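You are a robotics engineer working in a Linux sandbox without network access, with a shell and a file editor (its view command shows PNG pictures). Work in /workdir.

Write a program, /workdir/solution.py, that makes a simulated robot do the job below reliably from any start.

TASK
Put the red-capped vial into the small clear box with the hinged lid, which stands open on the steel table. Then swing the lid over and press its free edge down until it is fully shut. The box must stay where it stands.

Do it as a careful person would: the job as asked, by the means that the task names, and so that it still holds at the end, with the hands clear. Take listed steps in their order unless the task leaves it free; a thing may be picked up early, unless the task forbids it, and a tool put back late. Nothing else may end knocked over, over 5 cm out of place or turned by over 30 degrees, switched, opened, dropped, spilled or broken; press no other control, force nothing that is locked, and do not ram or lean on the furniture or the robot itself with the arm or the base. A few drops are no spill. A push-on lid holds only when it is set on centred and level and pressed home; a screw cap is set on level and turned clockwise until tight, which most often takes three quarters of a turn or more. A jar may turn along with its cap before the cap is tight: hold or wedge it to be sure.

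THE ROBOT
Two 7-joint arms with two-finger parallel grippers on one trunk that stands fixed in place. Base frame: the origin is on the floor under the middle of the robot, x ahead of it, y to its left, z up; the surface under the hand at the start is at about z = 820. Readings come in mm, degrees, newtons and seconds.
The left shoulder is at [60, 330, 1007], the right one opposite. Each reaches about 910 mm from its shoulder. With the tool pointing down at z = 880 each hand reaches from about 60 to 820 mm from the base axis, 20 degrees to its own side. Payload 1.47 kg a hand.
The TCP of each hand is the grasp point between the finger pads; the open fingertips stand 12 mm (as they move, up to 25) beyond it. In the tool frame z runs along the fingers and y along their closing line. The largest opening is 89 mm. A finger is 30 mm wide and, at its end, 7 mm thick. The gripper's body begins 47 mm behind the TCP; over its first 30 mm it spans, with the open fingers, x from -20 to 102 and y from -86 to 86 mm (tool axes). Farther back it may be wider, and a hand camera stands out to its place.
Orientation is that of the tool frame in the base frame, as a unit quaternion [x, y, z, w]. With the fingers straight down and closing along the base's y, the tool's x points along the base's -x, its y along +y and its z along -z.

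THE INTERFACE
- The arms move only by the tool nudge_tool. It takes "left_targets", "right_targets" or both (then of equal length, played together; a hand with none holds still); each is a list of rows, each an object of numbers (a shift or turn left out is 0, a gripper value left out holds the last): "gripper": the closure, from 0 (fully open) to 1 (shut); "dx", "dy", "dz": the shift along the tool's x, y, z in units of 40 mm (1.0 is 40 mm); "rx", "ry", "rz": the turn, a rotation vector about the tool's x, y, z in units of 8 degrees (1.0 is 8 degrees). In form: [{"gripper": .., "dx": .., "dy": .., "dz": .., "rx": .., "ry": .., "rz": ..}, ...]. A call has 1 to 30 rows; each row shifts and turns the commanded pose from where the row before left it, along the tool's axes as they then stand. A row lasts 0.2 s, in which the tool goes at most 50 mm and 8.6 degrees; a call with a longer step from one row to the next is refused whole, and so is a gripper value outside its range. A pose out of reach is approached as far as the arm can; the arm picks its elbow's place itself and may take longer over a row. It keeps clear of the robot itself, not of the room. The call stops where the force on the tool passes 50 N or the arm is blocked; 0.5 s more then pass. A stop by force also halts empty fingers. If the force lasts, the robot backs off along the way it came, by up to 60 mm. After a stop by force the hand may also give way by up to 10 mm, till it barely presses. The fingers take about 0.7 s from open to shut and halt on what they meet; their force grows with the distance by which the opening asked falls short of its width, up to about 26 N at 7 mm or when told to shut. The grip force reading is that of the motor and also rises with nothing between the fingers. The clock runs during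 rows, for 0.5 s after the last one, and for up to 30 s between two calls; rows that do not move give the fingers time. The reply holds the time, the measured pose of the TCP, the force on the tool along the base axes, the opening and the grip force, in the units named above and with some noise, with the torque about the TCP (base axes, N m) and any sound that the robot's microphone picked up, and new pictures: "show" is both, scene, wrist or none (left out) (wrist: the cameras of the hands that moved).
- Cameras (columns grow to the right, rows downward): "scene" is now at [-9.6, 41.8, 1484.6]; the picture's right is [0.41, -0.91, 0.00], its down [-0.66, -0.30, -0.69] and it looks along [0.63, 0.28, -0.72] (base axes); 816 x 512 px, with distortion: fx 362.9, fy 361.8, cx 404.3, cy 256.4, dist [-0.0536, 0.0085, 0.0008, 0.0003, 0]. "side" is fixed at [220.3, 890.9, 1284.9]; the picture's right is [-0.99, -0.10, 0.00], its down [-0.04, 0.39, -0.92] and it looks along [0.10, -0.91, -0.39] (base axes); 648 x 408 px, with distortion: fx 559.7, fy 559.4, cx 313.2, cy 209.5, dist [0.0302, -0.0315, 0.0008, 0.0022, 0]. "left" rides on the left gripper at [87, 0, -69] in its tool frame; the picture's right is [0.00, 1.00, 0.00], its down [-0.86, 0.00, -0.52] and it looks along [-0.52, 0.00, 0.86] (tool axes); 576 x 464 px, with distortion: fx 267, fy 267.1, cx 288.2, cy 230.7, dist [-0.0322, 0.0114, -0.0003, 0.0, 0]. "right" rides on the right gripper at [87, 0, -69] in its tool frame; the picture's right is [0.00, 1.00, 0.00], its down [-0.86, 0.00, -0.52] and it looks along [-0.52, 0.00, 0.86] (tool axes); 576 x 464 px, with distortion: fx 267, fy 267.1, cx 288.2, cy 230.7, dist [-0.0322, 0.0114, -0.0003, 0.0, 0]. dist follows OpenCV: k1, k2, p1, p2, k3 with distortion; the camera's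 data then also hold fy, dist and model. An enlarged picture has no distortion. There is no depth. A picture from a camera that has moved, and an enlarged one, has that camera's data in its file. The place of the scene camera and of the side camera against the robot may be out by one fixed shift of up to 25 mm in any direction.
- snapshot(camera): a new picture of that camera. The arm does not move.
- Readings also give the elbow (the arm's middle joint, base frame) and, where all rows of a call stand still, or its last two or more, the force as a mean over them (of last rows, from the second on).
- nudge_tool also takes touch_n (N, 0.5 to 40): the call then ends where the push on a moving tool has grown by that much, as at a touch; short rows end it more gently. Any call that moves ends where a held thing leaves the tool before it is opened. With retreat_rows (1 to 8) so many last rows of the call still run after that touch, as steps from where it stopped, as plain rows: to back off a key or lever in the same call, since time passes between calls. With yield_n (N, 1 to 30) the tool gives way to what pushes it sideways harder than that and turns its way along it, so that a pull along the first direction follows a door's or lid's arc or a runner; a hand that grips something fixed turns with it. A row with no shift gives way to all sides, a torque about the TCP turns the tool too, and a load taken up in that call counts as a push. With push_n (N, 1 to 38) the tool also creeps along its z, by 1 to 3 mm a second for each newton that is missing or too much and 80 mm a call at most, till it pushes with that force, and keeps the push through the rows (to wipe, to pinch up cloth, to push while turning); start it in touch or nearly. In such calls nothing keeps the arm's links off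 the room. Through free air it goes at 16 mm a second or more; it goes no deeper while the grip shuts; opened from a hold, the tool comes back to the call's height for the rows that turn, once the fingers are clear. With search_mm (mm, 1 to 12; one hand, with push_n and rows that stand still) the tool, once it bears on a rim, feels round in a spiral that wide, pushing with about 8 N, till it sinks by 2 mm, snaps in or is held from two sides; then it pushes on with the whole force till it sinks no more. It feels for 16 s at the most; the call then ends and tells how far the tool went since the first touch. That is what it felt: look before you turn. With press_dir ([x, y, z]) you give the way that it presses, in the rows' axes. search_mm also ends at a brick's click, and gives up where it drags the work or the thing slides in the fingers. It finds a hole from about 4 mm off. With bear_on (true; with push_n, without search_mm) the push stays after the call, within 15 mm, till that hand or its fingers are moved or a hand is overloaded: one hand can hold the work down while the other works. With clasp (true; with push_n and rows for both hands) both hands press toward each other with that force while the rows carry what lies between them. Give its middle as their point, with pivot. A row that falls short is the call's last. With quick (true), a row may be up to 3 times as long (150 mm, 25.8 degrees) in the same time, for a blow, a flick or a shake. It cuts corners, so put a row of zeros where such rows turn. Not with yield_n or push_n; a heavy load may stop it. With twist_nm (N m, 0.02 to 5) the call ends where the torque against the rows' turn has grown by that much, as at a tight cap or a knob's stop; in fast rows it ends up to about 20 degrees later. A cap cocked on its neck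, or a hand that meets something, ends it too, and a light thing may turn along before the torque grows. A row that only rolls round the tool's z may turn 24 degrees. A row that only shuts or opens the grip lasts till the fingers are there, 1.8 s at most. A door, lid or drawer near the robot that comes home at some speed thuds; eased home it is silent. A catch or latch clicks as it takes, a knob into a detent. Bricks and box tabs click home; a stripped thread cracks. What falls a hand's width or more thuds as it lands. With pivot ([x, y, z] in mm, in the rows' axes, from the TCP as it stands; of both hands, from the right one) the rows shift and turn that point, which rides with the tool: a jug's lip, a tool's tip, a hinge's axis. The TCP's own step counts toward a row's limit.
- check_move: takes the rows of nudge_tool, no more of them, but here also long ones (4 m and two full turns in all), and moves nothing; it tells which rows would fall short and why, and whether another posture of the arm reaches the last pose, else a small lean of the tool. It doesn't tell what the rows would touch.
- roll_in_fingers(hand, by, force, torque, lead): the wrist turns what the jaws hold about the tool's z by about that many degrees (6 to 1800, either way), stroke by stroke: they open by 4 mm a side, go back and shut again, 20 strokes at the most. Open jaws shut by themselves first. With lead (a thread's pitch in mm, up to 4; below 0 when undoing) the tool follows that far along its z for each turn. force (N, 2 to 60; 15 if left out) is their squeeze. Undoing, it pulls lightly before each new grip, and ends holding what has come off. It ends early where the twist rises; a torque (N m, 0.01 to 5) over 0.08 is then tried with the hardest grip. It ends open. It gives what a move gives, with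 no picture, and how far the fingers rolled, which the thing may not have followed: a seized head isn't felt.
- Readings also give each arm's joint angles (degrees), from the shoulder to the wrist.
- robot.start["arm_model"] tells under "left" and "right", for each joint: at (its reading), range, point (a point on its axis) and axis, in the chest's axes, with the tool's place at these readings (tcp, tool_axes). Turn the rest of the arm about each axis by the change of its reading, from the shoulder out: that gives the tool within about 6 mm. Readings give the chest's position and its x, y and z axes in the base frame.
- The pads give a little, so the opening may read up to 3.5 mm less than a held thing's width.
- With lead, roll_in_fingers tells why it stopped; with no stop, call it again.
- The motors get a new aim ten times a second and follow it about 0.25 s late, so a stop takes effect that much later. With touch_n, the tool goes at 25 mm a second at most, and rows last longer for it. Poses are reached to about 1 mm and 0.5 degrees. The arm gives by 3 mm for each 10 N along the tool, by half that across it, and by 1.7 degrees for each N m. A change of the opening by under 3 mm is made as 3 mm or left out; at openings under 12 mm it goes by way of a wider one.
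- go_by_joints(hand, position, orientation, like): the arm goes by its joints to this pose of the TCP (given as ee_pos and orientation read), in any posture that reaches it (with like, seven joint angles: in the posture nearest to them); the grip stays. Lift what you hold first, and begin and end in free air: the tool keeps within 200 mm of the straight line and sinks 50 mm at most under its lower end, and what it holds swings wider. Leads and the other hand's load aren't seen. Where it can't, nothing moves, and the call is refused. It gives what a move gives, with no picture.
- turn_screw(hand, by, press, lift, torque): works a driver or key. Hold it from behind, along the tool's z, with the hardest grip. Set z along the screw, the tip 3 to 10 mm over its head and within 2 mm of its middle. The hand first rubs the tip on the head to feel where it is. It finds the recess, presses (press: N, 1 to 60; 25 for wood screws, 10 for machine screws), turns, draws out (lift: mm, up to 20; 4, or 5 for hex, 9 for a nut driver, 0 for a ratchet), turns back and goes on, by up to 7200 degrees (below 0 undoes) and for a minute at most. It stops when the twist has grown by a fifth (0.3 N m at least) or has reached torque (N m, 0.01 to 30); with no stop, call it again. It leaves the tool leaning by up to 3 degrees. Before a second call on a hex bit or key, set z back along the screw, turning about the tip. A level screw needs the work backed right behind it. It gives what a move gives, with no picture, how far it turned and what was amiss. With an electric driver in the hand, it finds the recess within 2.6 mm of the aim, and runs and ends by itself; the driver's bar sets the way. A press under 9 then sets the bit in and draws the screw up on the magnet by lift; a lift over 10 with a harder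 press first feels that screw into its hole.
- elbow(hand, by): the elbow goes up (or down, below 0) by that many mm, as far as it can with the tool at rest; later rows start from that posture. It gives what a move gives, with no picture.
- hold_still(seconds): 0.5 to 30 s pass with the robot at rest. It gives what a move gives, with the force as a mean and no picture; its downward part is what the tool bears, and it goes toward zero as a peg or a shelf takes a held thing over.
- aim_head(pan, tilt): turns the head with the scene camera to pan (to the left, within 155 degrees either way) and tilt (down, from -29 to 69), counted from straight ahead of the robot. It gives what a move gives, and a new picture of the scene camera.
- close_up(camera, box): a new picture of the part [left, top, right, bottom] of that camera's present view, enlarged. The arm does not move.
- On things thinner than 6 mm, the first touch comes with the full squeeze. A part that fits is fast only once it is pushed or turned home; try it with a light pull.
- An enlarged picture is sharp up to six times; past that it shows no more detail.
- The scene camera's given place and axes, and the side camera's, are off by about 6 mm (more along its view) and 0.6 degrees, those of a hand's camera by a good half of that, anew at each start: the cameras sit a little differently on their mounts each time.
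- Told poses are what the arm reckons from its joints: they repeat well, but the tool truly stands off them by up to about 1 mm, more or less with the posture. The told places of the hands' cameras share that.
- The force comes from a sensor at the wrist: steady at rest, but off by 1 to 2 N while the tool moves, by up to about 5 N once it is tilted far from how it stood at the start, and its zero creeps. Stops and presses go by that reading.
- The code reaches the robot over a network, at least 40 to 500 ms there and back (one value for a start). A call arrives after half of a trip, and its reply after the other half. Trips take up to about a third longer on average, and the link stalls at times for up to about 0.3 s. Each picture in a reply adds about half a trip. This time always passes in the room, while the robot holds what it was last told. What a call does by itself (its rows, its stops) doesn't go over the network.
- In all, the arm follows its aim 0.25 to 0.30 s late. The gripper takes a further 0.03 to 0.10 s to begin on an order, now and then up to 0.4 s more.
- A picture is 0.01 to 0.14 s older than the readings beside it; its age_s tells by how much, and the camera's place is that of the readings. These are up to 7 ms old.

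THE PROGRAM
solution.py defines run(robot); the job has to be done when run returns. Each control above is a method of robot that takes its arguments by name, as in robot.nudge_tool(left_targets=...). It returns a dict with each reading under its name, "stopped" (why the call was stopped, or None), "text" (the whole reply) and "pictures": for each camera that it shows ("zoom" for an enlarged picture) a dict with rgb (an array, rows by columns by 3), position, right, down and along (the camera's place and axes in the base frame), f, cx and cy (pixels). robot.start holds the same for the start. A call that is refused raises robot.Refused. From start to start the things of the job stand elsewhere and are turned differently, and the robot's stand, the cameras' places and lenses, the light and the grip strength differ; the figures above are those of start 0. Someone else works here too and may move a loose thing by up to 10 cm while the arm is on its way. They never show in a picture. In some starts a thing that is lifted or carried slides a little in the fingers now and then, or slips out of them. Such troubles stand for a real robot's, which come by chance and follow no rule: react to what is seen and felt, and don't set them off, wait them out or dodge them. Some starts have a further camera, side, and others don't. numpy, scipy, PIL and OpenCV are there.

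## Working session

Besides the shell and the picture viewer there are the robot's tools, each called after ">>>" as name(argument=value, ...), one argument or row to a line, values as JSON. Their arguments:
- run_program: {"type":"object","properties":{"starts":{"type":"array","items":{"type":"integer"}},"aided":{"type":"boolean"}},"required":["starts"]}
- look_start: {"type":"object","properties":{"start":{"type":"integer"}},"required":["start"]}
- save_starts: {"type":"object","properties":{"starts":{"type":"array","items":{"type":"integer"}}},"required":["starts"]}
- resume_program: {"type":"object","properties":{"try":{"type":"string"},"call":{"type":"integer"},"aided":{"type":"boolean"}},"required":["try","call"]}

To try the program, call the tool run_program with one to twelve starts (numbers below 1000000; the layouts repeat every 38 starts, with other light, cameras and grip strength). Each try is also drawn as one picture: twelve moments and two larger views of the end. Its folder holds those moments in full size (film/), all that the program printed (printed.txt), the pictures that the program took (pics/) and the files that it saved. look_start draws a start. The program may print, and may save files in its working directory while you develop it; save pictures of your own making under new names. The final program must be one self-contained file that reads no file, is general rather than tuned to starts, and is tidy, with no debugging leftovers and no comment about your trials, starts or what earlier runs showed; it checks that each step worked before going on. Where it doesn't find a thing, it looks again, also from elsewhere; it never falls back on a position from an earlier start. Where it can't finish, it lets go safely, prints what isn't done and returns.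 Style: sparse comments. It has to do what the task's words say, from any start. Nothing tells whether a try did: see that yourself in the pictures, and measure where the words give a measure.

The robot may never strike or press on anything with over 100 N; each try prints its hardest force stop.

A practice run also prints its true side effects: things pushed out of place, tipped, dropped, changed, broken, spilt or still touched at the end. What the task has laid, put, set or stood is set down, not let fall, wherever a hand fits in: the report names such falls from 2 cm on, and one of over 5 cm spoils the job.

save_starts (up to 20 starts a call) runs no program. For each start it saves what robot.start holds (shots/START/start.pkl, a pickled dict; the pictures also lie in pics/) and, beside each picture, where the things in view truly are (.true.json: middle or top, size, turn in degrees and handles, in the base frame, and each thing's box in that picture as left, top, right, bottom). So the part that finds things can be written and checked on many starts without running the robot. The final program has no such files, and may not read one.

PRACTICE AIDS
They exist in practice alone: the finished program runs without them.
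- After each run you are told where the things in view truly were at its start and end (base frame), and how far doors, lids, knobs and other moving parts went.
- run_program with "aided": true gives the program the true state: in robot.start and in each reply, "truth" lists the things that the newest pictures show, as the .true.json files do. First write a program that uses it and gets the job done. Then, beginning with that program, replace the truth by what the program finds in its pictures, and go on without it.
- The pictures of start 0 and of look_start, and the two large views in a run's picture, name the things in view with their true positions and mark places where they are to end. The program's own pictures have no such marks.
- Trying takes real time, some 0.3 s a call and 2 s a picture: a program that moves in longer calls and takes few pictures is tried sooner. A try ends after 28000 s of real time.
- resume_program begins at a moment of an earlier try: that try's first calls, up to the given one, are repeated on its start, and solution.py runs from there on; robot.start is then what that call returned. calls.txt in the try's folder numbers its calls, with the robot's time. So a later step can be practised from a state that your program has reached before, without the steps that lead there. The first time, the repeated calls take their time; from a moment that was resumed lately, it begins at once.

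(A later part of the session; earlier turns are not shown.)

View /tmp/a.png

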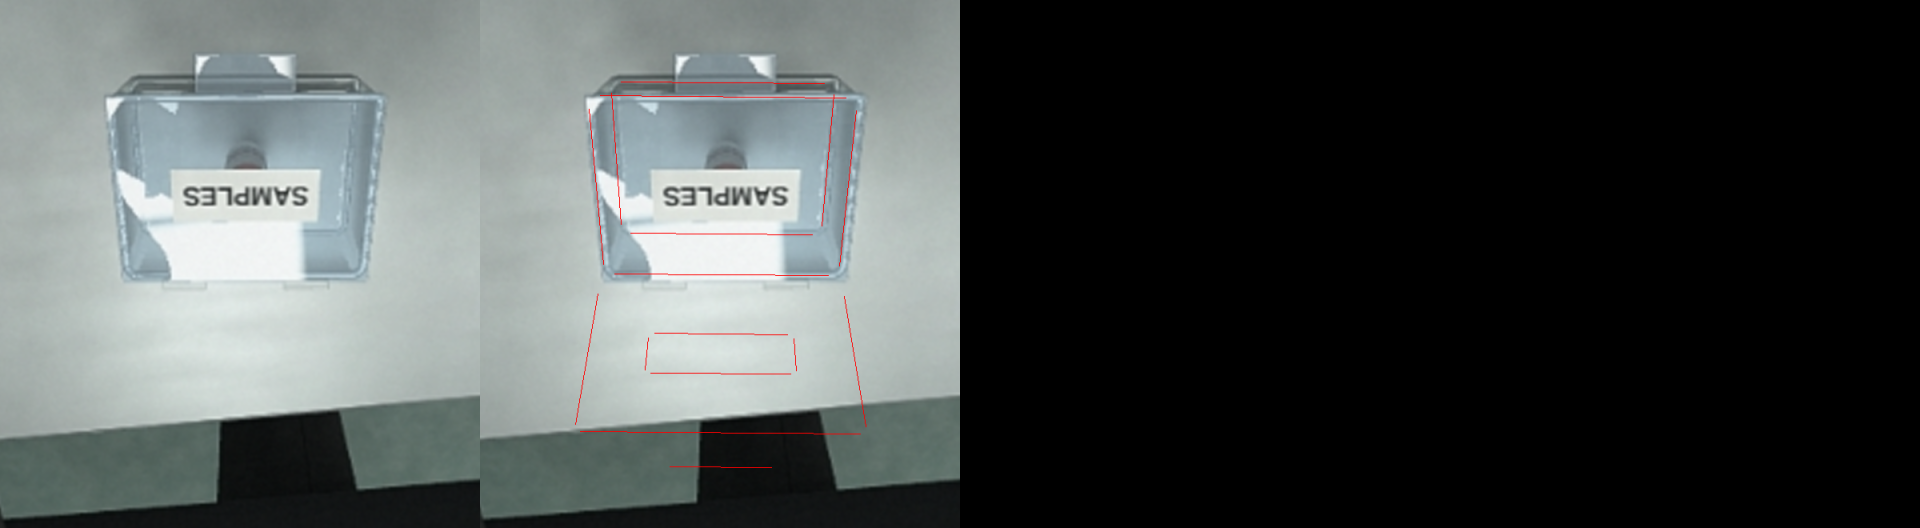

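```bash
cd /workdir; wc -l dev/main.py; cat dev/mk.sh; sed -n 1,330p dev/main.py
```

```text
973 dev/main.py
#!/bin/sh
cd /workdir
if [ "$1" = clean ]; then cp dev/main.py solution.py; else cat dev/main.py dev/dbg.py $1 > solution.py; fi
python3 -c "import ast;ast.parse(open('solution.py').read())" && wc -l solution.py
"""Stand the red-capped vial in the hinged sample box, swing the lid over and press it shut.

Lengths are in mm, angles in degrees. The box frame has its origin on the table under the
middle of the box, x along the hinge and y toward it; a box pose is (x, y, yaw).
"""
from dataclasses import dataclass

import cv2
import numpy as np
from scipy import ndimage
from scipy.spatial.transform import Rotation

UP = np.array([0.0, 0.0, 1.0])
TABLE = 820.0
TRAVEL = TABLE + 175
WORK_AREA = (260, -520), (760, 520)

ARM_SPAN, WRIST_OFFSET, TOOL_LENGTH = 632.0, 76.0, 247.0
EASY_REACH = 680.0
MAX_TWIST = 165.0
TIP = 24.5
FINGER_HALF = 15.5

BOX_HALF = np.array([45.0, 32.5])
BOX_WALL, BOX_FLOOR, BOX_HEIGHT = 2.5, 3.5, 46.0
HINGE_Y, HINGE_Z = 32.8, 47.0
LID_LENGTH, TAB_LENGTH, LID_OPEN = 64.5, 76.5, 110.0
PRESS_RADIUS, PRESS_FORCE = 61.0, 9.0
BOX_MATCH = 0.66

VIAL_WIDTH, VIAL_LENGTH = 16.0, 38.0
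CAP_WIDTH, CAP_OVER_FOOT = 15.0, 34.5


class Unfinished(Exception):
    """The job cannot be carried on."""


# ---------------------------------------------------------------- geometry

def wrap(angle):
    return (angle + 180) % 360 - 180


def heading(yaw):
    return np.array([np.cos(np.radians(yaw)), np.sin(np.radians(yaw)), 0.0])


def at_height(point, z):
    return np.array([point[0], point[1], z])


def distance(a, b):
    return float(np.hypot(a[0] - b[0], a[1] - b[1]))


def rotation(vector):
    return Rotation.from_rotvec(vector, degrees=True).as_matrix()


def lattice(count):
    return np.stack(np.meshgrid(*[np.arange(-count, count + 1)] * 3), -1).reshape(-1, 3)


def tool_axes(yaw, lean=0.0):
    """Fingers down, camera side toward yaw, the wrist leaning that way by lean."""
    level = np.column_stack([heading(yaw), heading(yaw - 90), -UP])
    return rotation(heading(yaw + 90) * lean) @ level


def yaw_and_tilt(axes):
    normal = np.cross(UP, -axes[:, 2])
    sine = np.linalg.norm(normal)
    tilt = normal * np.degrees(np.arctan2(sine, -axes[2, 2])) / max(sine, 1e-9)
    x = rotation(-tilt) @ axes[:, 0]
    return np.degrees(np.arctan2(x[1], x[0])), tilt


def to_world(points, pose):
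    return np.asarray(points, float) @ rotation(UP * pose[2]).T + at_height(pose, TABLE)


def to_box(points, pose):
    return (np.asarray(points, float) - at_height(pose, TABLE)) @ rotation(UP * pose[2])


def lid_point(x, radius, angle, proud=1.7):
    c, s = np.cos(np.radians(angle)), np.sin(np.radians(angle))
    return [x, HINGE_Y - radius * c + proud * s, HINGE_Z + radius * s + proud * c]


def rectangle(x, y, z, corner=4):
    return ([([corner - x, s * y, z], [x - corner, s * y, z]) for s in (-1, 1)]
            + [([s * x, corner - y, z], [s * x, y - corner, z]) for s in (-1, 1)])


def lid_lines(angle, spans):
    return [(lid_point(x0, r0, angle), lid_point(x1, r1, angle)) for x0, r0, x1, r1 in spans]


BODY_LINES = rectangle(43.5, 31, 44.5) + rectangle(42.5, 30, 3)
LID_EDGES = [(-43, LID_LENGTH, 43, LID_LENGTH), (-45, 5, -45, 62), (45, 5, 45, 62)]
LID_MARKS = [(-15, TAB_LENGTH, 15, TAB_LENGTH), (-23, 24, 23, 24), (-23, 41.5, 23, 41.5),
             (-25, 26, -25, 40), (25, 26, 25, 40)]


def dots(lines, gap):
    """Points spread along the lines, and the direction of the line at each."""
    points, directions = [], []
    for a, b in np.array(lines, float):
        length = np.linalg.norm(b - a)
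        count = max(2, round(length / gap))
        points += [a + (b - a) * (k + 0.5) / count for k in range(count)]
        directions += [(b - a) / length] * count
    return np.array(points), np.array(directions)


def box_solid(box):
    walls = [line for z in (2, 16, 31, BOX_HEIGHT) for line in rectangle(*BOX_HALF, z, 0)]
    walls += rectangle(*BOX_HALF - BOX_WALL, BOX_HEIGHT, 0)
    spans = [(-46, r, 46, r) for r in np.linspace(0, LID_LENGTH, 9)]
    spans += [(-18, r, 18, r) for r in (70, TAB_LENGTH)]
    return to_world(dots(walls + lid_lines(box.lid, spans), 4)[0], box.pose)


def tip_length(opening):
    return TIP - 12.5 * (opening / 89) ** 2


def gripper_parts(opening):
    """The gripper as blocks (low corner, high corner) in the tool frame."""
    inner, tip = opening / 2, tip_length(opening)
    parts = [((-26, -46, -80), (28, 46, -45)), ((-40, -50, -160), (30, 50, -80)),
             ((-62, -22, -120), (-36, 22, -79)), ((68, -15, -100), (106, 15, -60))]
    for x, y0, y1, z0, z1 in ((FINGER_HALF, inner, inner + 7, -15, tip),
                              (9, inner, inner + 13, -15, tip - 5),
                              (15, inner - 2, inner + 20, -45, -12),
                              (8, inner, inner + 36, -45, -24),
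                              (8, inner, 48 + 0.86 * inner, -75, -32)):
        parts += [((-x, y0, z0), (x, y1, z1)), ((-x, -y1, z0), (x, -y0, z1))]
    return np.array(parts, float)


def clearances(points, tcp, axes, opening):
    """Distance of each point from the room the gripper sweeps coming in along its z."""
    parts = gripper_parts(opening)
    parts[:, 0, 2] = -np.inf
    local = ((points - tcp) @ axes)[:, None]
    outside = np.maximum(parts[:, 0] - local, local - parts[:, 1])
    gaps = np.linalg.norm(np.maximum(outside, 0), axis=2) + np.minimum(outside.max(2), 0)
    return gaps.min(1)


# ---------------------------------------------------------------- pictures

class View:
    """A picture with its camera; `clear` is 0 where the camera's own gripper is in the way."""

    def __init__(self, picture, shift=np.zeros(3)):
        self.rgb = picture["rgb"]
        self.axes = np.array([picture["right"], picture["down"], picture["along"]], float)
        self.position = np.array(picture["position"], float) + shift @ self.axes
        self.focal = np.array([picture["f"], picture.get("fy", picture["f"])])
        self.centre = np.array([picture["cx"], picture["cy"]])
        self.dist = np.array(picture.get("dist", np.zeros(5)), float)
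        self.tone = np.log(self.rgb.astype(np.float32).mean(2) + 20)
        tint = np.log((self.rgb[..., 2] + 20.0) / (self.rgb[..., 0] + 20.0)).astype(np.float32)
        self.shades = np.dstack([self.tone, 2.5 * cv2.GaussianBlur(tint, (0, 0), 1.6)])
        self.clear = np.ones_like(self.tone)

    def project(self, points):
        q = (np.asarray(points, float) - self.position) @ self.axes.T
        x, y = (np.clip(q[..., k] / np.maximum(q[..., 2], 1e-3), -2, 2) for k in (0, 1))
        k1, k2, p1, p2, _ = self.dist
        r = x * x + y * y
        radial = 1 + k1 * r + k2 * r * r
        bent = [x * radial + 2 * p1 * x * y + p2 * (r + 2 * x * x),
                y * radial + 2 * p2 * x * y + p1 * (r + 2 * y * y)]
        return np.stack(bent, -1) * self.focal + self.centre

    def ray(self, pixel):
        flat = (np.array([[pixel]], float) - self.centre) / self.focal
        d = np.append(cv2.undistortPoints(flat, np.eye(3), self.dist)[0, 0], 1) @ self.axes
        return d / np.linalg.norm(d)

    def on_plane(self, pixel, z):
        d = self.ray(pixel)
        return self.position + d * (z - self.position[2]) / min(d[2], -1e-3)

    def mm_per_pixel(self, point):
        return (point - self.position) @ self.axes[2] / self.focal[0]

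    def sample(self, image, points):
        """Values of the image at a 2-D array of world points, 0 outside the picture."""
        return cv2.remap(image, self.project(points).astype(np.float32), None, cv2.INTER_LINEAR)

    def hide(self, blocks, tcp, axes):
        for x, y, z in blocks.transpose(0, 2, 1):
            corners = np.stack(np.meshgrid(x, y, z), -1).reshape(-1, 3) @ axes.T + tcp
            if ((corners - self.position) @ self.axes[2]).min() > 10:
                hull = cv2.convexHull(self.project(corners).astype(np.int32))
                cv2.fillConvexPoly(self.clear, hull, 0)
        self.clear = cv2.erode(self.clear, np.ones((13, 13), np.uint8))

    def edges(self):
        smooth = cv2.GaussianBlur(self.tone, (0, 0), 1.0)
        slope = np.hypot(cv2.Sobel(smooth, -1, 1, 0), cv2.Sobel(smooth, -1, 0, 1)) / 8
        return (slope > max(0.025, 5 * np.median(slope))).astype(np.float32)


def lens_error(view, tcp, axes, opening):
    """Shift of a hand camera, in its own axes, that lays the open fingers' outline on its picture."""
    x, y, z = FINGER_HALF - 0.9, opening / 2 + 0.7, tip_length(opening) - 0.5
    outline = np.array([(x, y + 6.7, z - 12), (x, y + 6.7, z), (x, y, z), (-x, y, z), (-x, y, z - 20)])
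    inside, outside = [], []
    for side in (1, -1):
        corners = outline * [1, side, 1] @ axes.T + tcp
        points, directions = dots(list(zip(corners, corners[1:])), 1.5)
        inward = side * np.cross(directions, points - view.position)
        inward *= 0.6 / np.linalg.norm(inward, axis=1, keepdims=True)
        inside.extend(points + inward)
        outside.extend(points - inward)
    shift = np.zeros(3)
    for step, count in ((1, 10), (0.25, 4)):
        shifts = shift + lattice(count) * [step, step, 1.8 * step]
        moved = (shifts @ view.axes)[:, None]
        contrast = np.tanh(view.sample(view.tone, outside - moved) - view.sample(view.tone, inside - moved)).mean(1)
        shift = shifts[contrast.argmax()]
    return shift if opening > 60 and contrast.max() > 0.25 else None


def line_field(shades, spread=1.0):
    """Per pixel, the doubled-angle direction of any line there, of length up to 1."""
    smooth = cv2.GaussianBlur(shades, (0, 0), 0.7)
    gx, gy = cv2.Sobel(smooth, -1, 1, 0) / 8, cv2.Sobel(smooth, -1, 0, 1) / 8
    tensor = np.stack([gy * gy - gx * gx, -2 * gx * gy, gx * gx + gy * gy], 2).sum(3)
    tensor = cv2.GaussianBlur(tensor, (0, 0), spread)
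    return tensor[..., :2] / (tensor[..., 2:] + 0.012 ** 2)


class LineMatcher:
    """Scores how well a wire model, stood on the table, lies on the lines of a view."""

    def __init__(self, view):
        self.view = view
        self.field = np.dstack([line_field(view.shades) * view.clear[..., None], view.clear])

    def scores(self, model, poses):
        points, directions = model
        poses = np.atleast_2d(poses)
        c, s = np.cos(np.radians(poses[:, 2:])), np.sin(np.radians(poses[:, 2:]))

        def placed(p):
            return np.stack([poses[:, :1] + c * p[:, 0] - s * p[:, 1],
                             poses[:, 1:2] + s * p[:, 0] + c * p[:, 1],
                             TABLE + p[:, 2] + 0 * c], -1)

        step = self.view.project(placed(points + directions)) - self.view.project(placed(points))
        du, dv = step[..., 0], step[..., 1]
        seen = self.view.sample(self.field, placed(points))
        fit = (seen[..., 0] * (du * du - dv * dv) + seen[..., 1] * 2 * du * dv) / (du * du + dv * dv + 1e-9)
        return fit.sum(1) / np.maximum(seen[..., 2].sum(1), 0.7 * len(points))

    def refine(self, model, pose):
        for step in (2, 1, 0.5):
            poses = pose + lattice(2) * step
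            scores = self.scores(model, poses)
            pose = poses[scores.argmax()]
        return pose, float(scores.max())

    def lid_gap(self, pose):
        """The angle by which a lid that is down still gapes; None if no lid is seen over the box."""
        def score(angle, spans):
            return self.scores(dots(lid_lines(angle, spans), 2), pose)[0]

        angle = max(range(-4, 30), key=lambda a: score(a, LID_MARKS + LID_EDGES[1:]))
        return angle if score(angle, LID_MARKS) > 0.6 else None


@dataclass
class Box:
    pose: np.ndarray
    score: float
    lid: float = LID_OPEN

    @property
    def middle(self):
        return at_height(self.pose, TABLE + BOX_HEIGHT)

    @property
    def behind_lid(self):
        return to_world([0, 85, BOX_HEIGHT], self.pose)

    def holds(self, point):
        return bool((np.abs(to_box(point, self.pose)[:2]) < BOX_HALF).all())


def box_model(lid):
    return dots(BODY_LINES + lid_lines(lid, LID_EDGES + LID_MARKS), 5)


def find_boxes(view, low, high, lid=LID_OPEN, pitch=2.0):
    """Box poses between the corners low and high, best first."""
    pad = int(100 / pitch)
    xs, ys = (np.arange(a - pad * pitch, b + pad * pitch, pitch) for a, b in zip(low, high))
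    rows, columns = len(ys) - 2 * pad, len(xs) - 2 * pad
    points, directions = dots(BODY_LINES + lid_lines(lid, LID_EDGES[:1]), 12)
    fields = {}
    for z in set(points[:, 2]):
        plane = np.dstack(np.broadcast_arrays(*np.meshgrid(xs, ys), TABLE + z))
        clear = cv2.erode(view.sample(view.clear, plane), np.ones((7, 7), np.uint8))
        fields[z] = line_field(view.sample(view.shades, plane), 1.2) * clear[..., None]

    best, best_yaw = np.full((rows, columns), -np.inf, np.float32), np.zeros((rows, columns))
    for yaw in range(0, 360, 5):
        along = {z: field @ heading(2 * yaw)[:2].astype(np.float32) for z, field in fields.items()}
        total = np.zeros_like(best)
        cells = np.round(to_world(points, (0, 0, yaw)) / pitch).astype(int) + pad
        for (i, j, _), z, lengthwise in zip(cells, points[:, 2], np.abs(directions[:, 0]) > 0.5):
            part = along[z][j:j + rows, i:i + columns]
            total += part if lengthwise else -part
        best_yaw[total > best] = yaw
        best = np.maximum(best, total)

    peaks = np.argwhere((best == ndimage.maximum_filter(best, 5)) & (best > 0))
    peaks = peaks[np.argsort(-best[tuple(peaks.T)])[:20]]
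    matcher, model = LineMatcher(view), box_model(lid)
    boxes = [Box(*matcher.refine(model, np.array([xs[i + pad], ys[j + pad], best_yaw[j, i] + flip])), lid)
             for j, i in peaks for flip in (0, 180)]
    return sorted(boxes, key=lambda box: -box.score)
```

```bash
cd /workdir; sed -n 330,660p dev/main.py
```

```text
    return sorted(boxes, key=lambda box: -box.score)


def box_hints(views):
    """Likely box poses over the whole work area, ranked by their support in all views."""
    found = [find_boxes(view, *WORK_AREA) for view in views]

    def support(box):
        return sum(max([other.score - 0.45 for other in boxes
                        if distance(box.pose, other.pose) < 40
                        and abs(wrap(box.pose[2] - other.pose[2])) < 12] + [0]) for boxes in found)

    hints = []
    for box in sorted((box for boxes in found for box in boxes[:6]), key=support, reverse=True):
        if all(distance(box.pose, hint) > 70 for hint in hints):
            hints.append(box.pose)
    return hints[:3]


@dataclass
class Spot:
    pixel: np.ndarray
    length: float
    width: float
    redness: float


def red_spots(view):
    rgb = cv2.GaussianBlur(view.rgb.astype(np.float32), (0, 0), 0.6)
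    some = rgb.reshape(-1, 3)[::7]
    rgb /= np.median((some + 1) / (some.mean(1, keepdims=True) + 1), axis=0)
    redness = (rgb[..., 0] - rgb[..., 1:].max(2)) / (rgb[..., 0] + 15)
    labels, _ = ndimage.label(redness > 0.17)
    spots = []
    for label, window in enumerate(ndimage.find_objects(labels), 1):
        red = np.where(labels[window] == label, redness[window], 0)
        if red.max() < 0.27:
            continue
        # The thickest part alone is kept, which drops the thin stripes of a label.
        mask = np.pad(red > 0.55 * red.max(), 1).astype(np.uint8)
        depth = cv2.distanceTransform(mask, cv2.DIST_L2, 5)
        size = 2 * int(0.45 * depth.max()) + 1
        mask = cv2.morphologyEx(mask, cv2.MORPH_OPEN, cv2.getStructuringElement(cv2.MORPH_ELLIPSE, (size, size)))
        pieces, _ = ndimage.label(mask)
        pixels = np.argwhere(pieces == pieces.flat[depth.argmax()])[:, ::-1] - 1
        if len(pixels) >= 6:
            width, length = 4 * np.sqrt(np.linalg.eigvalsh(np.cov(pixels.T)) + 1 / 12)
            corner = [window[1].start, window[0].start]
            spots.append(Spot(pixels.mean(0) + corner, length, width, float(red.max())))
    return spots


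def cap_misfit(view, spot, point):
    """How far the spot's size, were it at this point, is from that of the cap; over 1 is too far."""
    scale = view.mm_per_pixel(point)
    return max(abs(spot.length * scale - CAP_WIDTH - 1.5) / 4.5, (spot.width * scale - CAP_WIDTH) / 2.5,
               (CAP_WIDTH - spot.width * scale) / 11.5)


def vial_hints(views):
    """Likely places of the red cap, ranked by their support in all views."""
    found = []
    for view in views:
        for spot in red_spots(view):
            point = view.on_plane(spot.pixel, TABLE + CAP_OVER_FOOT)
            misfit = cap_misfit(view, spot, point)
            if misfit < 1.3 and (point[:2] > WORK_AREA[0]).all() and (point[:2] < WORK_AREA[1]).all():
                found.append((point, spot.redness * (2 - misfit)))
    hints = []
    for point, _ in sorted(found, key=lambda a: -sum(w for p, w in found if distance(p, a[0]) < 50)):
        if all(distance(point, hint) > 70 for hint in hints):
            hints.append(point)
    return hints[:3]


@dataclass
class Vial:
    cap: np.ndarray
    axis: np.ndarray
    clutter: np.ndarray

    @property
    def stands(self):
        return self.axis[2] > 0.5

    @property
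    def middle(self):
        return self.cap - self.axis * (CAP_OVER_FOOT - VIAL_LENGTH / 2)


def locate_cap(views):
    """The cap's middle, from two views."""
    found = []
    for first in red_spots(views[0]):
        for second in red_spots(views[1]):
            a, b = views[0].ray(first.pixel), views[1].ray(second.pixel)
            (s, t), *_ = np.linalg.lstsq(np.c_[a, -b], views[1].position - views[0].position, rcond=None)
            p, q = views[0].position + s * a, views[1].position + t * b
            point = (p + q) / 2
            misfit = (cap_misfit(views[0], first, point) + cap_misfit(views[1], second, point)) / 2
            if np.linalg.norm(p - q) < 5 and -2 < point[2] - TABLE < CAP_OVER_FOOT + 12 and misfit < 1:
                found.append((misfit - 2 * (first.redness + second.redness), point))
    return min(found, key=lambda item: item[0])[1] if found else None


def lying_axis(views, cap):
    """Direction from foot to cap of a vial that lies on the table."""
    r = VIAL_WIDTH / 2
    outline = [([-10, s * r, r], [-33, s * r, r]) for s in (-1, 1)]
    outline += [([-CAP_OVER_FOOT, -5, r], [-CAP_OVER_FOOT, 5, r])]
    yaws = np.arange(0, 360, 3.0)
    poses = np.c_[np.tile(cap[:2], (len(yaws), 1)), yaws]
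    scores = sum(LineMatcher(view).scores(dots(outline, 2), poses) for view in views)
    return heading(yaws[ndimage.gaussian_filter1d(scores, 1.5, mode="wrap").argmax()])


def clutter_near(views, point):
    """Points around this one that lie on an edge in every view that shows them."""
    span = np.arange(-120, 121, 6.0)
    grid = np.stack(np.meshgrid(point[0] + span, point[1] + span, TABLE + np.arange(8, 75, 13.0)), -1)
    grid = grid.reshape(len(span), -1, 3)
    shown = edged = 0
    for view in views:
        clear = view.sample(view.clear, grid) > 0.5
        shown += clear
        edged += clear & (view.sample(cv2.dilate(view.edges(), np.ones((3, 3), np.uint8)), grid) > 0.5)
    return grid[(shown > 0) & (edged == shown)]


def read_vial(views):
    cap = locate_cap(views)
    if cap is None:
        return None
    stands = cap[2] - TABLE > 22
    height = TABLE + (CAP_OVER_FOOT if stands else VIAL_WIDTH / 2)
    cap = np.mean([view.on_plane(view.project(cap), height) for view in views], 0)
    axis = UP if stands else lying_axis(views, cap)
    body = cap - np.outer(np.linspace(0, CAP_OVER_FOOT, 8), axis)
    for view in views:
        for point in body:
            centre = tuple(int(c) for c in view.project(point))
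            cv2.circle(view.clear, centre, int(14 / view.mm_per_pixel(point)), 0, -1)
    return Vial(cap, axis, clutter_near(views, cap))


# ---------------------------------------------------------------- arms

class Link:
    """The robot with its latest readings."""

    def __init__(self, robot):
        self.robot = robot
        self.state = dict(robot.start)

    def call(self, control, **arguments):
        try:
            reply = getattr(self.robot, control)(**arguments)
        except self.robot.Refused as refusal:
            raise Unfinished(f"the robot refused {control}: {refusal}") from refusal
        self.state.update(reply)
        return reply


class Hand:
    def __init__(self, link, name):
        self.link, self.name = link, name
        self.side = 1 if name == "left" else -1
        self.shoulder = np.add(link.state["chest position"], link.state["arm_model"][name]["point"][0])
        self.lens_shift = None

    def reading(self, key):
        return self.link.state[f"{self.name}_{key}"]

    @property
    def position(self):
        return np.array(self.reading("ee_pos"), float)

    @property
    def axes(self):
        return Rotation.from_quat(self.reading("orientation")).as_matrix()

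    @property
    def yaw(self):
        return yaw_and_tilt(self.axes)[0]

    @property
    def opening(self):
        return self.reading("width")

    def span_to(self, *points):
        return max(distance(point, self.shoulder) for point in points)

    def bearing(self, point):
        return np.degrees(np.arctan2(point[1] - self.shoulder[1], point[0] - self.shoulder[0]))

    def twist_for(self, point, yaw):
        """About where the last wrist joint stands with the tool at this point and yaw."""
        return wrap(yaw - self.bearing(point))

    @property
    def twist(self):
        joint = self.side * self.reading("joint angles")[6]
        return joint + wrap(self.twist_for(self.position, self.yaw) - joint)

    def yaw_near(self, point, yaw):
        return self.bearing(point) + np.clip(self.twist_for(point, yaw), -MAX_TWIST, MAX_TWIST)

    def yaw_carried_to(self, point):
        return self.bearing(point) + np.clip(self.twist, -MAX_TWIST + 15, MAX_TWIST - 15)

    def within_reach(self, point, axes):
        """The axes, leaning toward the shoulder if the arm would otherwise be stretched out."""
        wrist = point - TOOL_LENGTH * axes[:, 2]
        reach = np.sqrt(ARM_SPAN ** 2 - (wrist[2] - self.shoulder[2]) ** 2) + WRIST_OFFSET
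        lean = np.degrees(max(self.span_to(wrist) - reach, 0) / TOOL_LENGTH)
        return rotation(heading(self.bearing(point) - 90) * min(lean, 25)) @ axes

    def follow(self, poses, **options):
        """Play the poses as rows; False if the move was stopped."""
        rows, here, axes = [], self.position, self.axes
        for point, turned in poses:
            turned = self.within_reach(point, turned)
            shift, turn = point - here, Rotation.from_matrix(axes.T @ turned).as_rotvec(degrees=True)
            count = int(max(np.linalg.norm(shift) / 48, np.linalg.norm(turn) / 8.3)) + 1
            for k in range(count):
                values = np.r_[shift @ axes @ rotation(turn * k / count) / 40, turn / 8] / count
                rows.append(dict(zip(("dx", "dy", "dz", "rx", "ry", "rz"), values.tolist())))
            here, axes = point, turned
        return not any(self.link.call("nudge_tool", **{f"{self.name}_targets": rows[k:k + 30]}, **options)["stopped"]
                       for k in range(0, len(rows), 30))

    def slide(self, point, step=20.0, **options):
        """Go straight to the point without turning."""
        here, axes = self.position, self.axes
        count = int(np.linalg.norm(point - here) / step) + 1
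        return self.follow([(here + (point - here) * (k + 1) / count, axes) for k in range(count)], **options)

    def move(self, point, axes, step=45.0):
        """Go straight to the pose, turning the way round that the wrist joint allows."""
        here, twist, tilt = self.position, self.twist, yaw_and_tilt(self.axes)[1]
        yaw, end_tilt = yaw_and_tilt(axes)
        turn = self.twist_for(point, yaw) - twist
        swing = wrap(self.bearing(point) - self.bearing(here))
        count = int(1.2 * max(np.linalg.norm(point - here) / step, abs(turn + swing) / 8,
                              np.linalg.norm(end_tilt - tilt) / 6)) + 1
        poses = []
        for t in np.arange(1, count + 1) / count:
            t -= 0.03 * np.sin(2 * np.pi * t)
            p = here + (point - here) * t
            level = tool_axes(self.bearing(p) + twist + turn * t)
            poses.append((p, rotation(tilt + (end_tilt - tilt) * t) @ level))
        if not self.follow(poses):
            return False
        off = Rotation.from_matrix(self.axes.T @ self.within_reach(point, axes)).magnitude()
        return np.linalg.norm(self.position - point) < 6 and np.degrees(off) < 5

    def rise(self, height=TRAVEL):
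        """Back out along the fingers."""
        here, back = self.position, -self.axes[:, 2]
        return here[2] > height - 8 or self.slide(here + back * (height - here[2]) / back[2])

    def travel(self, point, axes, step=45.0):
        return self.rise() and self.move(point, axes, step)

    def park(self):
        point = self.shoulder + [270, 100 * self.side, 120]
        if np.linalg.norm(self.position - point) > 10:
            self.travel(point, tool_axes(self.yaw_carried_to(point)))

    def open_to(self, opening):
        self.link.call("nudge_tool", **{f"{self.name}_targets": [{"gripper": float(1 - opening / 89)}]})

    def shut(self):
        self.open_to(0)

    def view_of(self, picture):
        if self.lens_shift is None:
            self.lens_shift = lens_error(View(picture), self.position, self.axes, self.opening)
        view = View(picture) if self.lens_shift is None else View(picture, self.lens_shift)
        view.hide(gripper_parts(self.opening), self.position, self.axes)
        return view

    def look(self):
        return self.view_of(self.link.call("snapshot", camera=self.name)["pictures"][self.name])


# ---------------------------------------------------------------- planning

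@dataclass
class Grasp:
    tcp: np.ndarray
    axes: np.ndarray
    lean: float
    width: float
    opening: float
    vial: Vial

    @property
    def vial_offset(self):
        return (self.vial.middle - self.tcp) @ self.axes


def grasp_options(vial):
    """(yaw, lean, width, tip height, offset along the pads, penalty) of each way to hold the vial."""
    if vial.stands:
        for yaw in range(0, 360, 10):
            for lean in (0, 8, 16, 24):
                yield yaw, lean, VIAL_WIDTH, 15, 0, abs(lean - 8) / 6
        return
    along = np.degrees(np.arctan2(vial.axis[1], vial.axis[0]))
    for turn in (0, 90, 180, 270):
        by_ends = turn % 180 > 0
        for lean in (0, 12):
            for offset in (0, -8, 8):
                yield (along + turn, lean, VIAL_LENGTH if by_ends else VIAL_WIDTH,
                       2 + FINGER_HALF * np.sin(np.radians(lean)), offset, lean / 6 + abs(offset) / 4 + 5 * by_ends)


def plan_grasp(hand, vial, box, next_twist):
    solid, plans = box_solid(box), []
    for yaw, lean, width, tip_height, offset, penalty in grasp_options(vial):
        twist = hand.twist_for(vial.middle, yaw)
        if abs(twist) > MAX_TWIST:
            continue
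        axes = hand.within_reach(at_height(vial.middle, TABLE + 40), tool_axes(yaw, lean))
        grip_height = 24 if vial.stands else VIAL_WIDTH / 2
        pad = at_height(vial.middle, TABLE + grip_height) + heading(yaw) * offset
        tcp = pad + axes[:, 2] * ((tip_height - grip_height) / axes[2, 2] - TIP)
        for play in (10, 6):
            opening = width + 2 * play
            gap = clearances(solid, tcp, axes, opening).min()
```

```bash
cd /workdir; sed -n 660,1000p dev/main.py
```

```text
            gap = clearances(solid, tcp, axes, opening).min()
            crowding = np.maximum(1 - clearances(vial.clutter, tcp, axes, opening) / 8, 0).sum()
            cost = (penalty + (10 - play) / 2 + 1.5 * max(12 - gap, 0) + 2.5 * np.log1p(crowding)
                    + abs(twist - next_twist) / 90)
            if gap > 1.5:
                plans.append((cost, Grasp(tcp, axes, lean, width, opening, vial)))
    return min(plans, key=lambda plan: plan[0])[1] if plans else None


def plan_release(hand, grasp, box):
    """Tool pose that sets the held vial on the floor of the box with the most room all round."""
    solid, plans = box_solid(box), []
    front = hand.yaw_near(box.middle, box.pose[2] - 90)
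    axes = hand.within_reach(box.middle, tool_axes(front, grasp.lean))
    height = grasp.vial.middle[2] - TABLE + BOX_FLOOR
    for y in range(-10, 11):
        tcp = to_world([0, y, height], box.pose) - axes @ grasp.vial_offset
        ends = np.outer([-1, 1], grasp.vial.axis @ grasp.axes) * VIAL_LENGTH / 2 + grasp.vial_offset
        vial_gap = BOX_HALF[1] - 7 - np.abs(to_box(tcp + ends @ axes.T, box.pose)[:, 1]).max()
        plans.append((min(clearances(solid, tcp, axes, grasp.width + 12).min(), vial_gap) - 0.05 * abs(y), tcp))
    gap, tcp = max(plans, key=lambda plan: plan[0])
    return (tcp, axes) if gap > 2 else None


def lid_sweep():
    """Places of the shut fingertips, in the box frame, from behind the open lid until it is almost home."""
    behind = lid_point(0, TAB_LENGTH, LID_OPEN + 5)[1] + 6
    path = [[0, y, HINGE_Z + 52] for y in np.arange(behind, HINGE_Y + 3, -5)]
    path += [lid_point(0, PRESS_RADIUS - angle / 10, angle) for angle in range(90, 9, -4)]
    return np.array(path) + [0, FINGER_HALF, 0]


# ---------------------------------------------------------------- the job

class Job:
    def __init__(self, robot):
        self.link = Link(robot)
        self.hands = [Hand(self.link, name) for name in ("left", "right")]
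        pictures = robot.start["pictures"]
        self.overview = [hand.view_of(pictures[hand.name]) for hand in self.hands] + [View(pictures["scene"])]
        self.box = None
        self.grasp = None
        self.holder = None
        self.to_do = ["the vial is not in the box", "the lid is not shut"]

    def other(self, hand):
        return self.hands[hand is self.hands[0]]

    def nearest_hand(self, *points):
        return min(self.hands, key=lambda hand: hand.span_to(*points))

    def hover(self, hand, point, yaw):
        self.other(hand).park()
        return hand.travel(point, tool_axes(yaw))

    def overviews(self):
        """Sets of views of the table: the one at hand, then new ones from ever other places."""
        yield self.overview
        for x, y, pan, tilt in ((400, 170, 0, 52), (520, 330, 25, 48), (520, 150, -25, 48)):
            views = []
            for hand in self.hands:
                point = np.array([x, y * hand.side, TABLE + 270])
                self.other(hand).park()
                hand.travel(point, tool_axes(hand.yaw_carried_to(point)))
                views.append(hand.look())
                hand.park()
            views.append(View(self.link.call("aim_head", pan=pan, tilt=tilt)["pictures"]["scene"]))
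            self.overview = views
            yield views

    def inspect_box(self, hand, pose, lid=LID_OPEN):
        """Find the box near this pose, from over its front."""
        for _ in range(4):
            point = at_height(to_world([0, 25, 0], pose), TRAVEL + 15)
            if not self.hover(hand, point, hand.yaw_near(point, pose[2] - 90)):
                return None
            boxes = find_boxes(hand.look(), pose[:2] - 130, pose[:2] + 130, lid, 1.5)
            if lid < LID_OPEN:
                boxes = [box for box in boxes if abs(wrap(box.pose[2] - pose[2])) < 90]
            if not boxes or boxes[0].score < BOX_MATCH - 0.12:
                return None
            box = boxes[0]
            if distance(box.pose, pose) < 35 and abs(wrap(box.pose[2] - pose[2])) < 25:
                return box if box.score > BOX_MATCH else None
            pose = box.pose
        return None

    def find_box(self, hand=None, lids=(LID_OPEN,)):
        for lid in lids if self.box else ():
            box = self.inspect_box(hand or self.nearest_hand(self.box.middle), self.box.pose, lid)
            if box:
                self.box = box
                return
        for views in self.overviews():
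            for pose in box_hints(views):
                box = self.inspect_box(self.nearest_hand(pose), pose)
                if box:
                    self.box = box
                    return
        raise Unfinished("the box was not found")

    def inspect_vial(self, hand, place, turn=0):
        """Find the vial near this place, from two points of view."""
        for _ in range(3):
            yaw = hand.yaw_near(place, hand.yaw_carried_to(place) - np.sign(hand.twist) * turn)
            views = []
            for offset in (-40, 40):
                point = at_height(place, TRAVEL) + heading(yaw + 90) * offset
                if not self.hover(hand, point, hand.yaw_near(point, yaw)):
                    return None
                views.append(hand.look())
            vial = read_vial(views)
            if vial is None or distance(vial.cap, place) < 50 or hand.span_to(vial.cap) > EASY_REACH + 40:
                return vial
            place = vial.cap
        return None

    def hand_for(self, place):
        """The hand that reaches both this place and the box, else the one nearest to the place."""
        hand = self.nearest_hand(place, self.box.middle)
        return hand if hand.span_to(place, self.box.middle) < EASY_REACH else self.nearest_hand(place)

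    def vial_places(self, last_seen):
        if last_seen is not None:
            yield last_seen
        for views in self.overviews():
            yield from vial_hints(views)

    def find_vial(self, last_seen):
        for place in self.vial_places(last_seen):
            for turn in (0, 100):
                hand = self.hand_for(place)
                vial = self.inspect_vial(hand, place, turn)
                if vial and hand.span_to(vial.cap) > EASY_REACH and hand is not self.hand_for(vial.cap):
                    hand = self.hand_for(vial.cap)
                    vial = self.inspect_vial(hand, vial.cap)
                if vial:
                    return hand, vial
        raise Unfinished("the vial was not found")

    @staticmethod
    def cap_shift(hand, cap):
        """How far the cap is seen from where it is expected, or None if it is not there."""
        view = hand.look()
        seen = [view.on_plane(spot.pixel, cap[2]) - cap for spot in red_spots(view)
                if spot.length * view.mm_per_pixel(cap) > 0.55 * CAP_WIDTH]
        shift = min(seen, key=np.linalg.norm, default=None)
        return shift if shift is not None and np.linalg.norm(shift) < 6 else None

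    def pick(self, hand, vial):
        next_twist = hand.twist_for(self.box.middle, self.box.pose[2] - 90)
        grasp = plan_grasp(hand, vial, self.box, next_twist)
        if grasp is None:
            raise Unfinished("the fingers do not fit round the vial where it is")
        back = -grasp.axes[:, 2]
        hand.open_to(grasp.opening)
        if not hand.travel(grasp.tcp + back * (TRAVEL - grasp.tcp[2]) / back[2], grasp.axes):
            return False
        for above in (85, 35, 0):
            shift = self.cap_shift(hand, vial.cap)
            if shift is None or not hand.slide(grasp.tcp + back * above, touch_n=4):
                return False
        if self.cap_shift(hand, vial.cap) is None:
            return False
        hand.shut()
        if abs(hand.opening - grasp.width + 1) > 4:
            hand.open_to(grasp.opening)
            return False
        self.holder, self.grasp = hand, grasp
        return hand.slide(hand.position + back * 12, 4) and self.still_held()

    def still_held(self):
        if self.holder and self.holder.opening < self.grasp.width - 7:
            self.holder = None
        return self.holder is not None

    def set_down(self, tcp):
        """Lower the vial along the fingers until it bears on what is under it, then let go."""
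        hand = self.holder
        along = hand.axes[:, 2]
        if hand.slide(tcp - along * 22, touch_n=4):
            hand.slide(tcp + along * 4, 1.5, touch_n=2.5)
            if self.still_held() and hand.position[2] > tcp[2] + 2.5:
                hand.slide(tcp + along * 4, 1.5, touch_n=4)
        if not self.still_held() or hand.position[2] > tcp[2] + 19:
            return False
        hand.open_to(self.grasp.width + 12)
        self.holder = None
        hand.slide(hand.position - along * 30, 8)
        return True

    def carry_to(self, tcp, axes):
        back = -axes[:, 2]
        self.other(self.holder).park()
        arrived = self.holder.travel(tcp + back * (TRAVEL - tcp[2]) / back[2], axes, 30)
        return self.still_held() and arrived

    def box_is_still_there(self, hand):
        pose, score = LineMatcher(hand.look()).refine(box_model(self.box.lid), self.box.pose)
        return score > BOX_MATCH - 0.1 and distance(pose, self.box.pose) < 4

    def put_in_box(self):
        hand = self.holder
        for _ in range(4):
            if not self.still_held():
                return
            release = plan_release(hand, self.grasp, self.box)
            if release is None:
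                raise Unfinished("the hand does not fit into the box")
            tcp, axes = release
            if (self.carry_to(tcp, axes) and self.box_is_still_there(hand)
                    and hand.slide(tcp - axes[:, 2] * 65, touch_n=4) and self.box_is_still_there(hand)
                    and self.set_down(tcp)):
                return
            if self.still_held():
                self.find_box(hand)
        raise Unfinished("the vial could not be lowered into the box")

    def pass_on(self, vial):
        """Set the vial down on bare table where the other hand can take it to the box."""
        hand, grasp = self.holder, self.grasp
        line = [vial.middle + (self.box.middle - vial.middle) * t for t in np.linspace(0, 1, 30)]
        line = [p for p in line if distance(p, self.box.middle) > 130]
        middle = min(line, key=lambda p: max(h.span_to(p) for h in self.hands), default=vial.middle)
        axes = tool_axes(hand.yaw_carried_to(middle), grasp.lean)
        if not self.carry_to(at_height(middle, TABLE + 40), axes):
            return middle
        clutter = clutter_near([hand.look()], middle)
        clutter = np.r_[clutter[clutter[:, 2] < TABLE + 10], box_solid(self.box)]
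        spot = max(line, default=middle, key=lambda p: min(np.hypot(*(clutter - p)[:, :2].T).min(), 70)
                   - 0.7 * distance(p, middle))
        tcp = at_height(spot, vial.middle[2]) - axes @ grasp.vial_offset
        if self.carry_to(tcp, axes) and not self.set_down(tcp) and self.still_held():
            raise Unfinished("the vial could not be set down on the way")
        return spot

    def put_vial_in(self):
        last_seen = None
        for _ in range(12):
            hand, vial = self.find_vial(last_seen)
            last_seen = vial.cap
            if distance(vial.cap, self.box.middle) < 60:
                self.find_box(hand)
                if self.box.holds(vial.cap):
                    self.to_do.pop(0)
                    return
            if not self.pick(hand, vial):
                continue
            if hand.span_to(self.box.middle) > max(EASY_REACH, self.other(hand).span_to(self.box.middle)):
                last_seen = self.pass_on(vial)
            else:
                self.put_in_box()
                last_seen = hand.position
        raise Unfinished("the vial could not be brought into the box")

    def swing_and_press(self, hand):
        """Push the lid over with the shut fingers; True if it was felt to bear on the rim."""
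        pose = self.box.pose
        path = to_world(lid_sweep(), pose) + TIP * UP
        home = to_world(np.add(lid_point(0, PRESS_RADIUS, 0), [0, FINGER_HALF, TIP]), pose)
        axes = tool_axes(hand.yaw_near(path[0], hand.yaw_near(home, pose[2] - 90)))
        hand.shut()
        if not (hand.travel(at_height(path[0], TRAVEL), axes) and self.box_is_still_there(hand)
                and hand.slide(path[0], touch_n=3) and hand.follow([(p, axes) for p in path], touch_n=5)):
            return False
        felt = not hand.slide(at_height(hand.position, home[2] - 7), 1.0, touch_n=PRESS_FORCE)
        pressed = felt and abs(hand.position[2] - home[2]) < 3.5
        hand.slide(hand.position + 30 * UP, 6)
        return pressed

    def lid_looks_shut(self, hand):
        hand.open_to(89)
        for y in (-25, -55):
            point = to_world([0, y, 105], self.box.pose)
            hand.move(point, tool_axes(hand.yaw_near(point, self.box.pose[2] - 90)))
            gap = LineMatcher(hand.look()).lid_gap(self.box.pose)
            if gap is not None and gap <= 3:
                return True
        return False

    def shut_lid(self):
        for _ in range(4):
            hand = self.nearest_hand(self.box.middle, self.box.behind_lid)
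            hand.rise()
            hand.open_to(89)
            self.find_box(hand, (LID_OPEN, 0, 85, 25, 55))
            if self.swing_and_press(hand) and self.lid_looks_shut(hand):
                self.to_do.pop(0)
                return
        raise Unfinished("the lid could not be pressed home")

    def let_go(self):
        """Put a vial that is still held back where it was taken, and clear both hands."""
        if self.still_held():
            hand = self.holder
            if not (self.carry_to(self.grasp.tcp, self.grasp.axes) and self.set_down(self.grasp.tcp)):
                hand.open_to(self.grasp.opening)
        for hand in self.hands:
            hand.rise(TRAVEL + 40)


def run(robot):
    job = Job(robot)
    try:
        job.find_box()
        job.put_vial_in()
        job.shut_lid()
        print("Done: the vial is in the box and the lid is shut.")
    except Unfinished as reason:
        print(f"Not done ({reason}): {' and '.join(job.to_do)}.")
    try:
        job.let_go()
    except Unfinished as reason:
        print(f"The hands could not be cleared: {reason}.")
```

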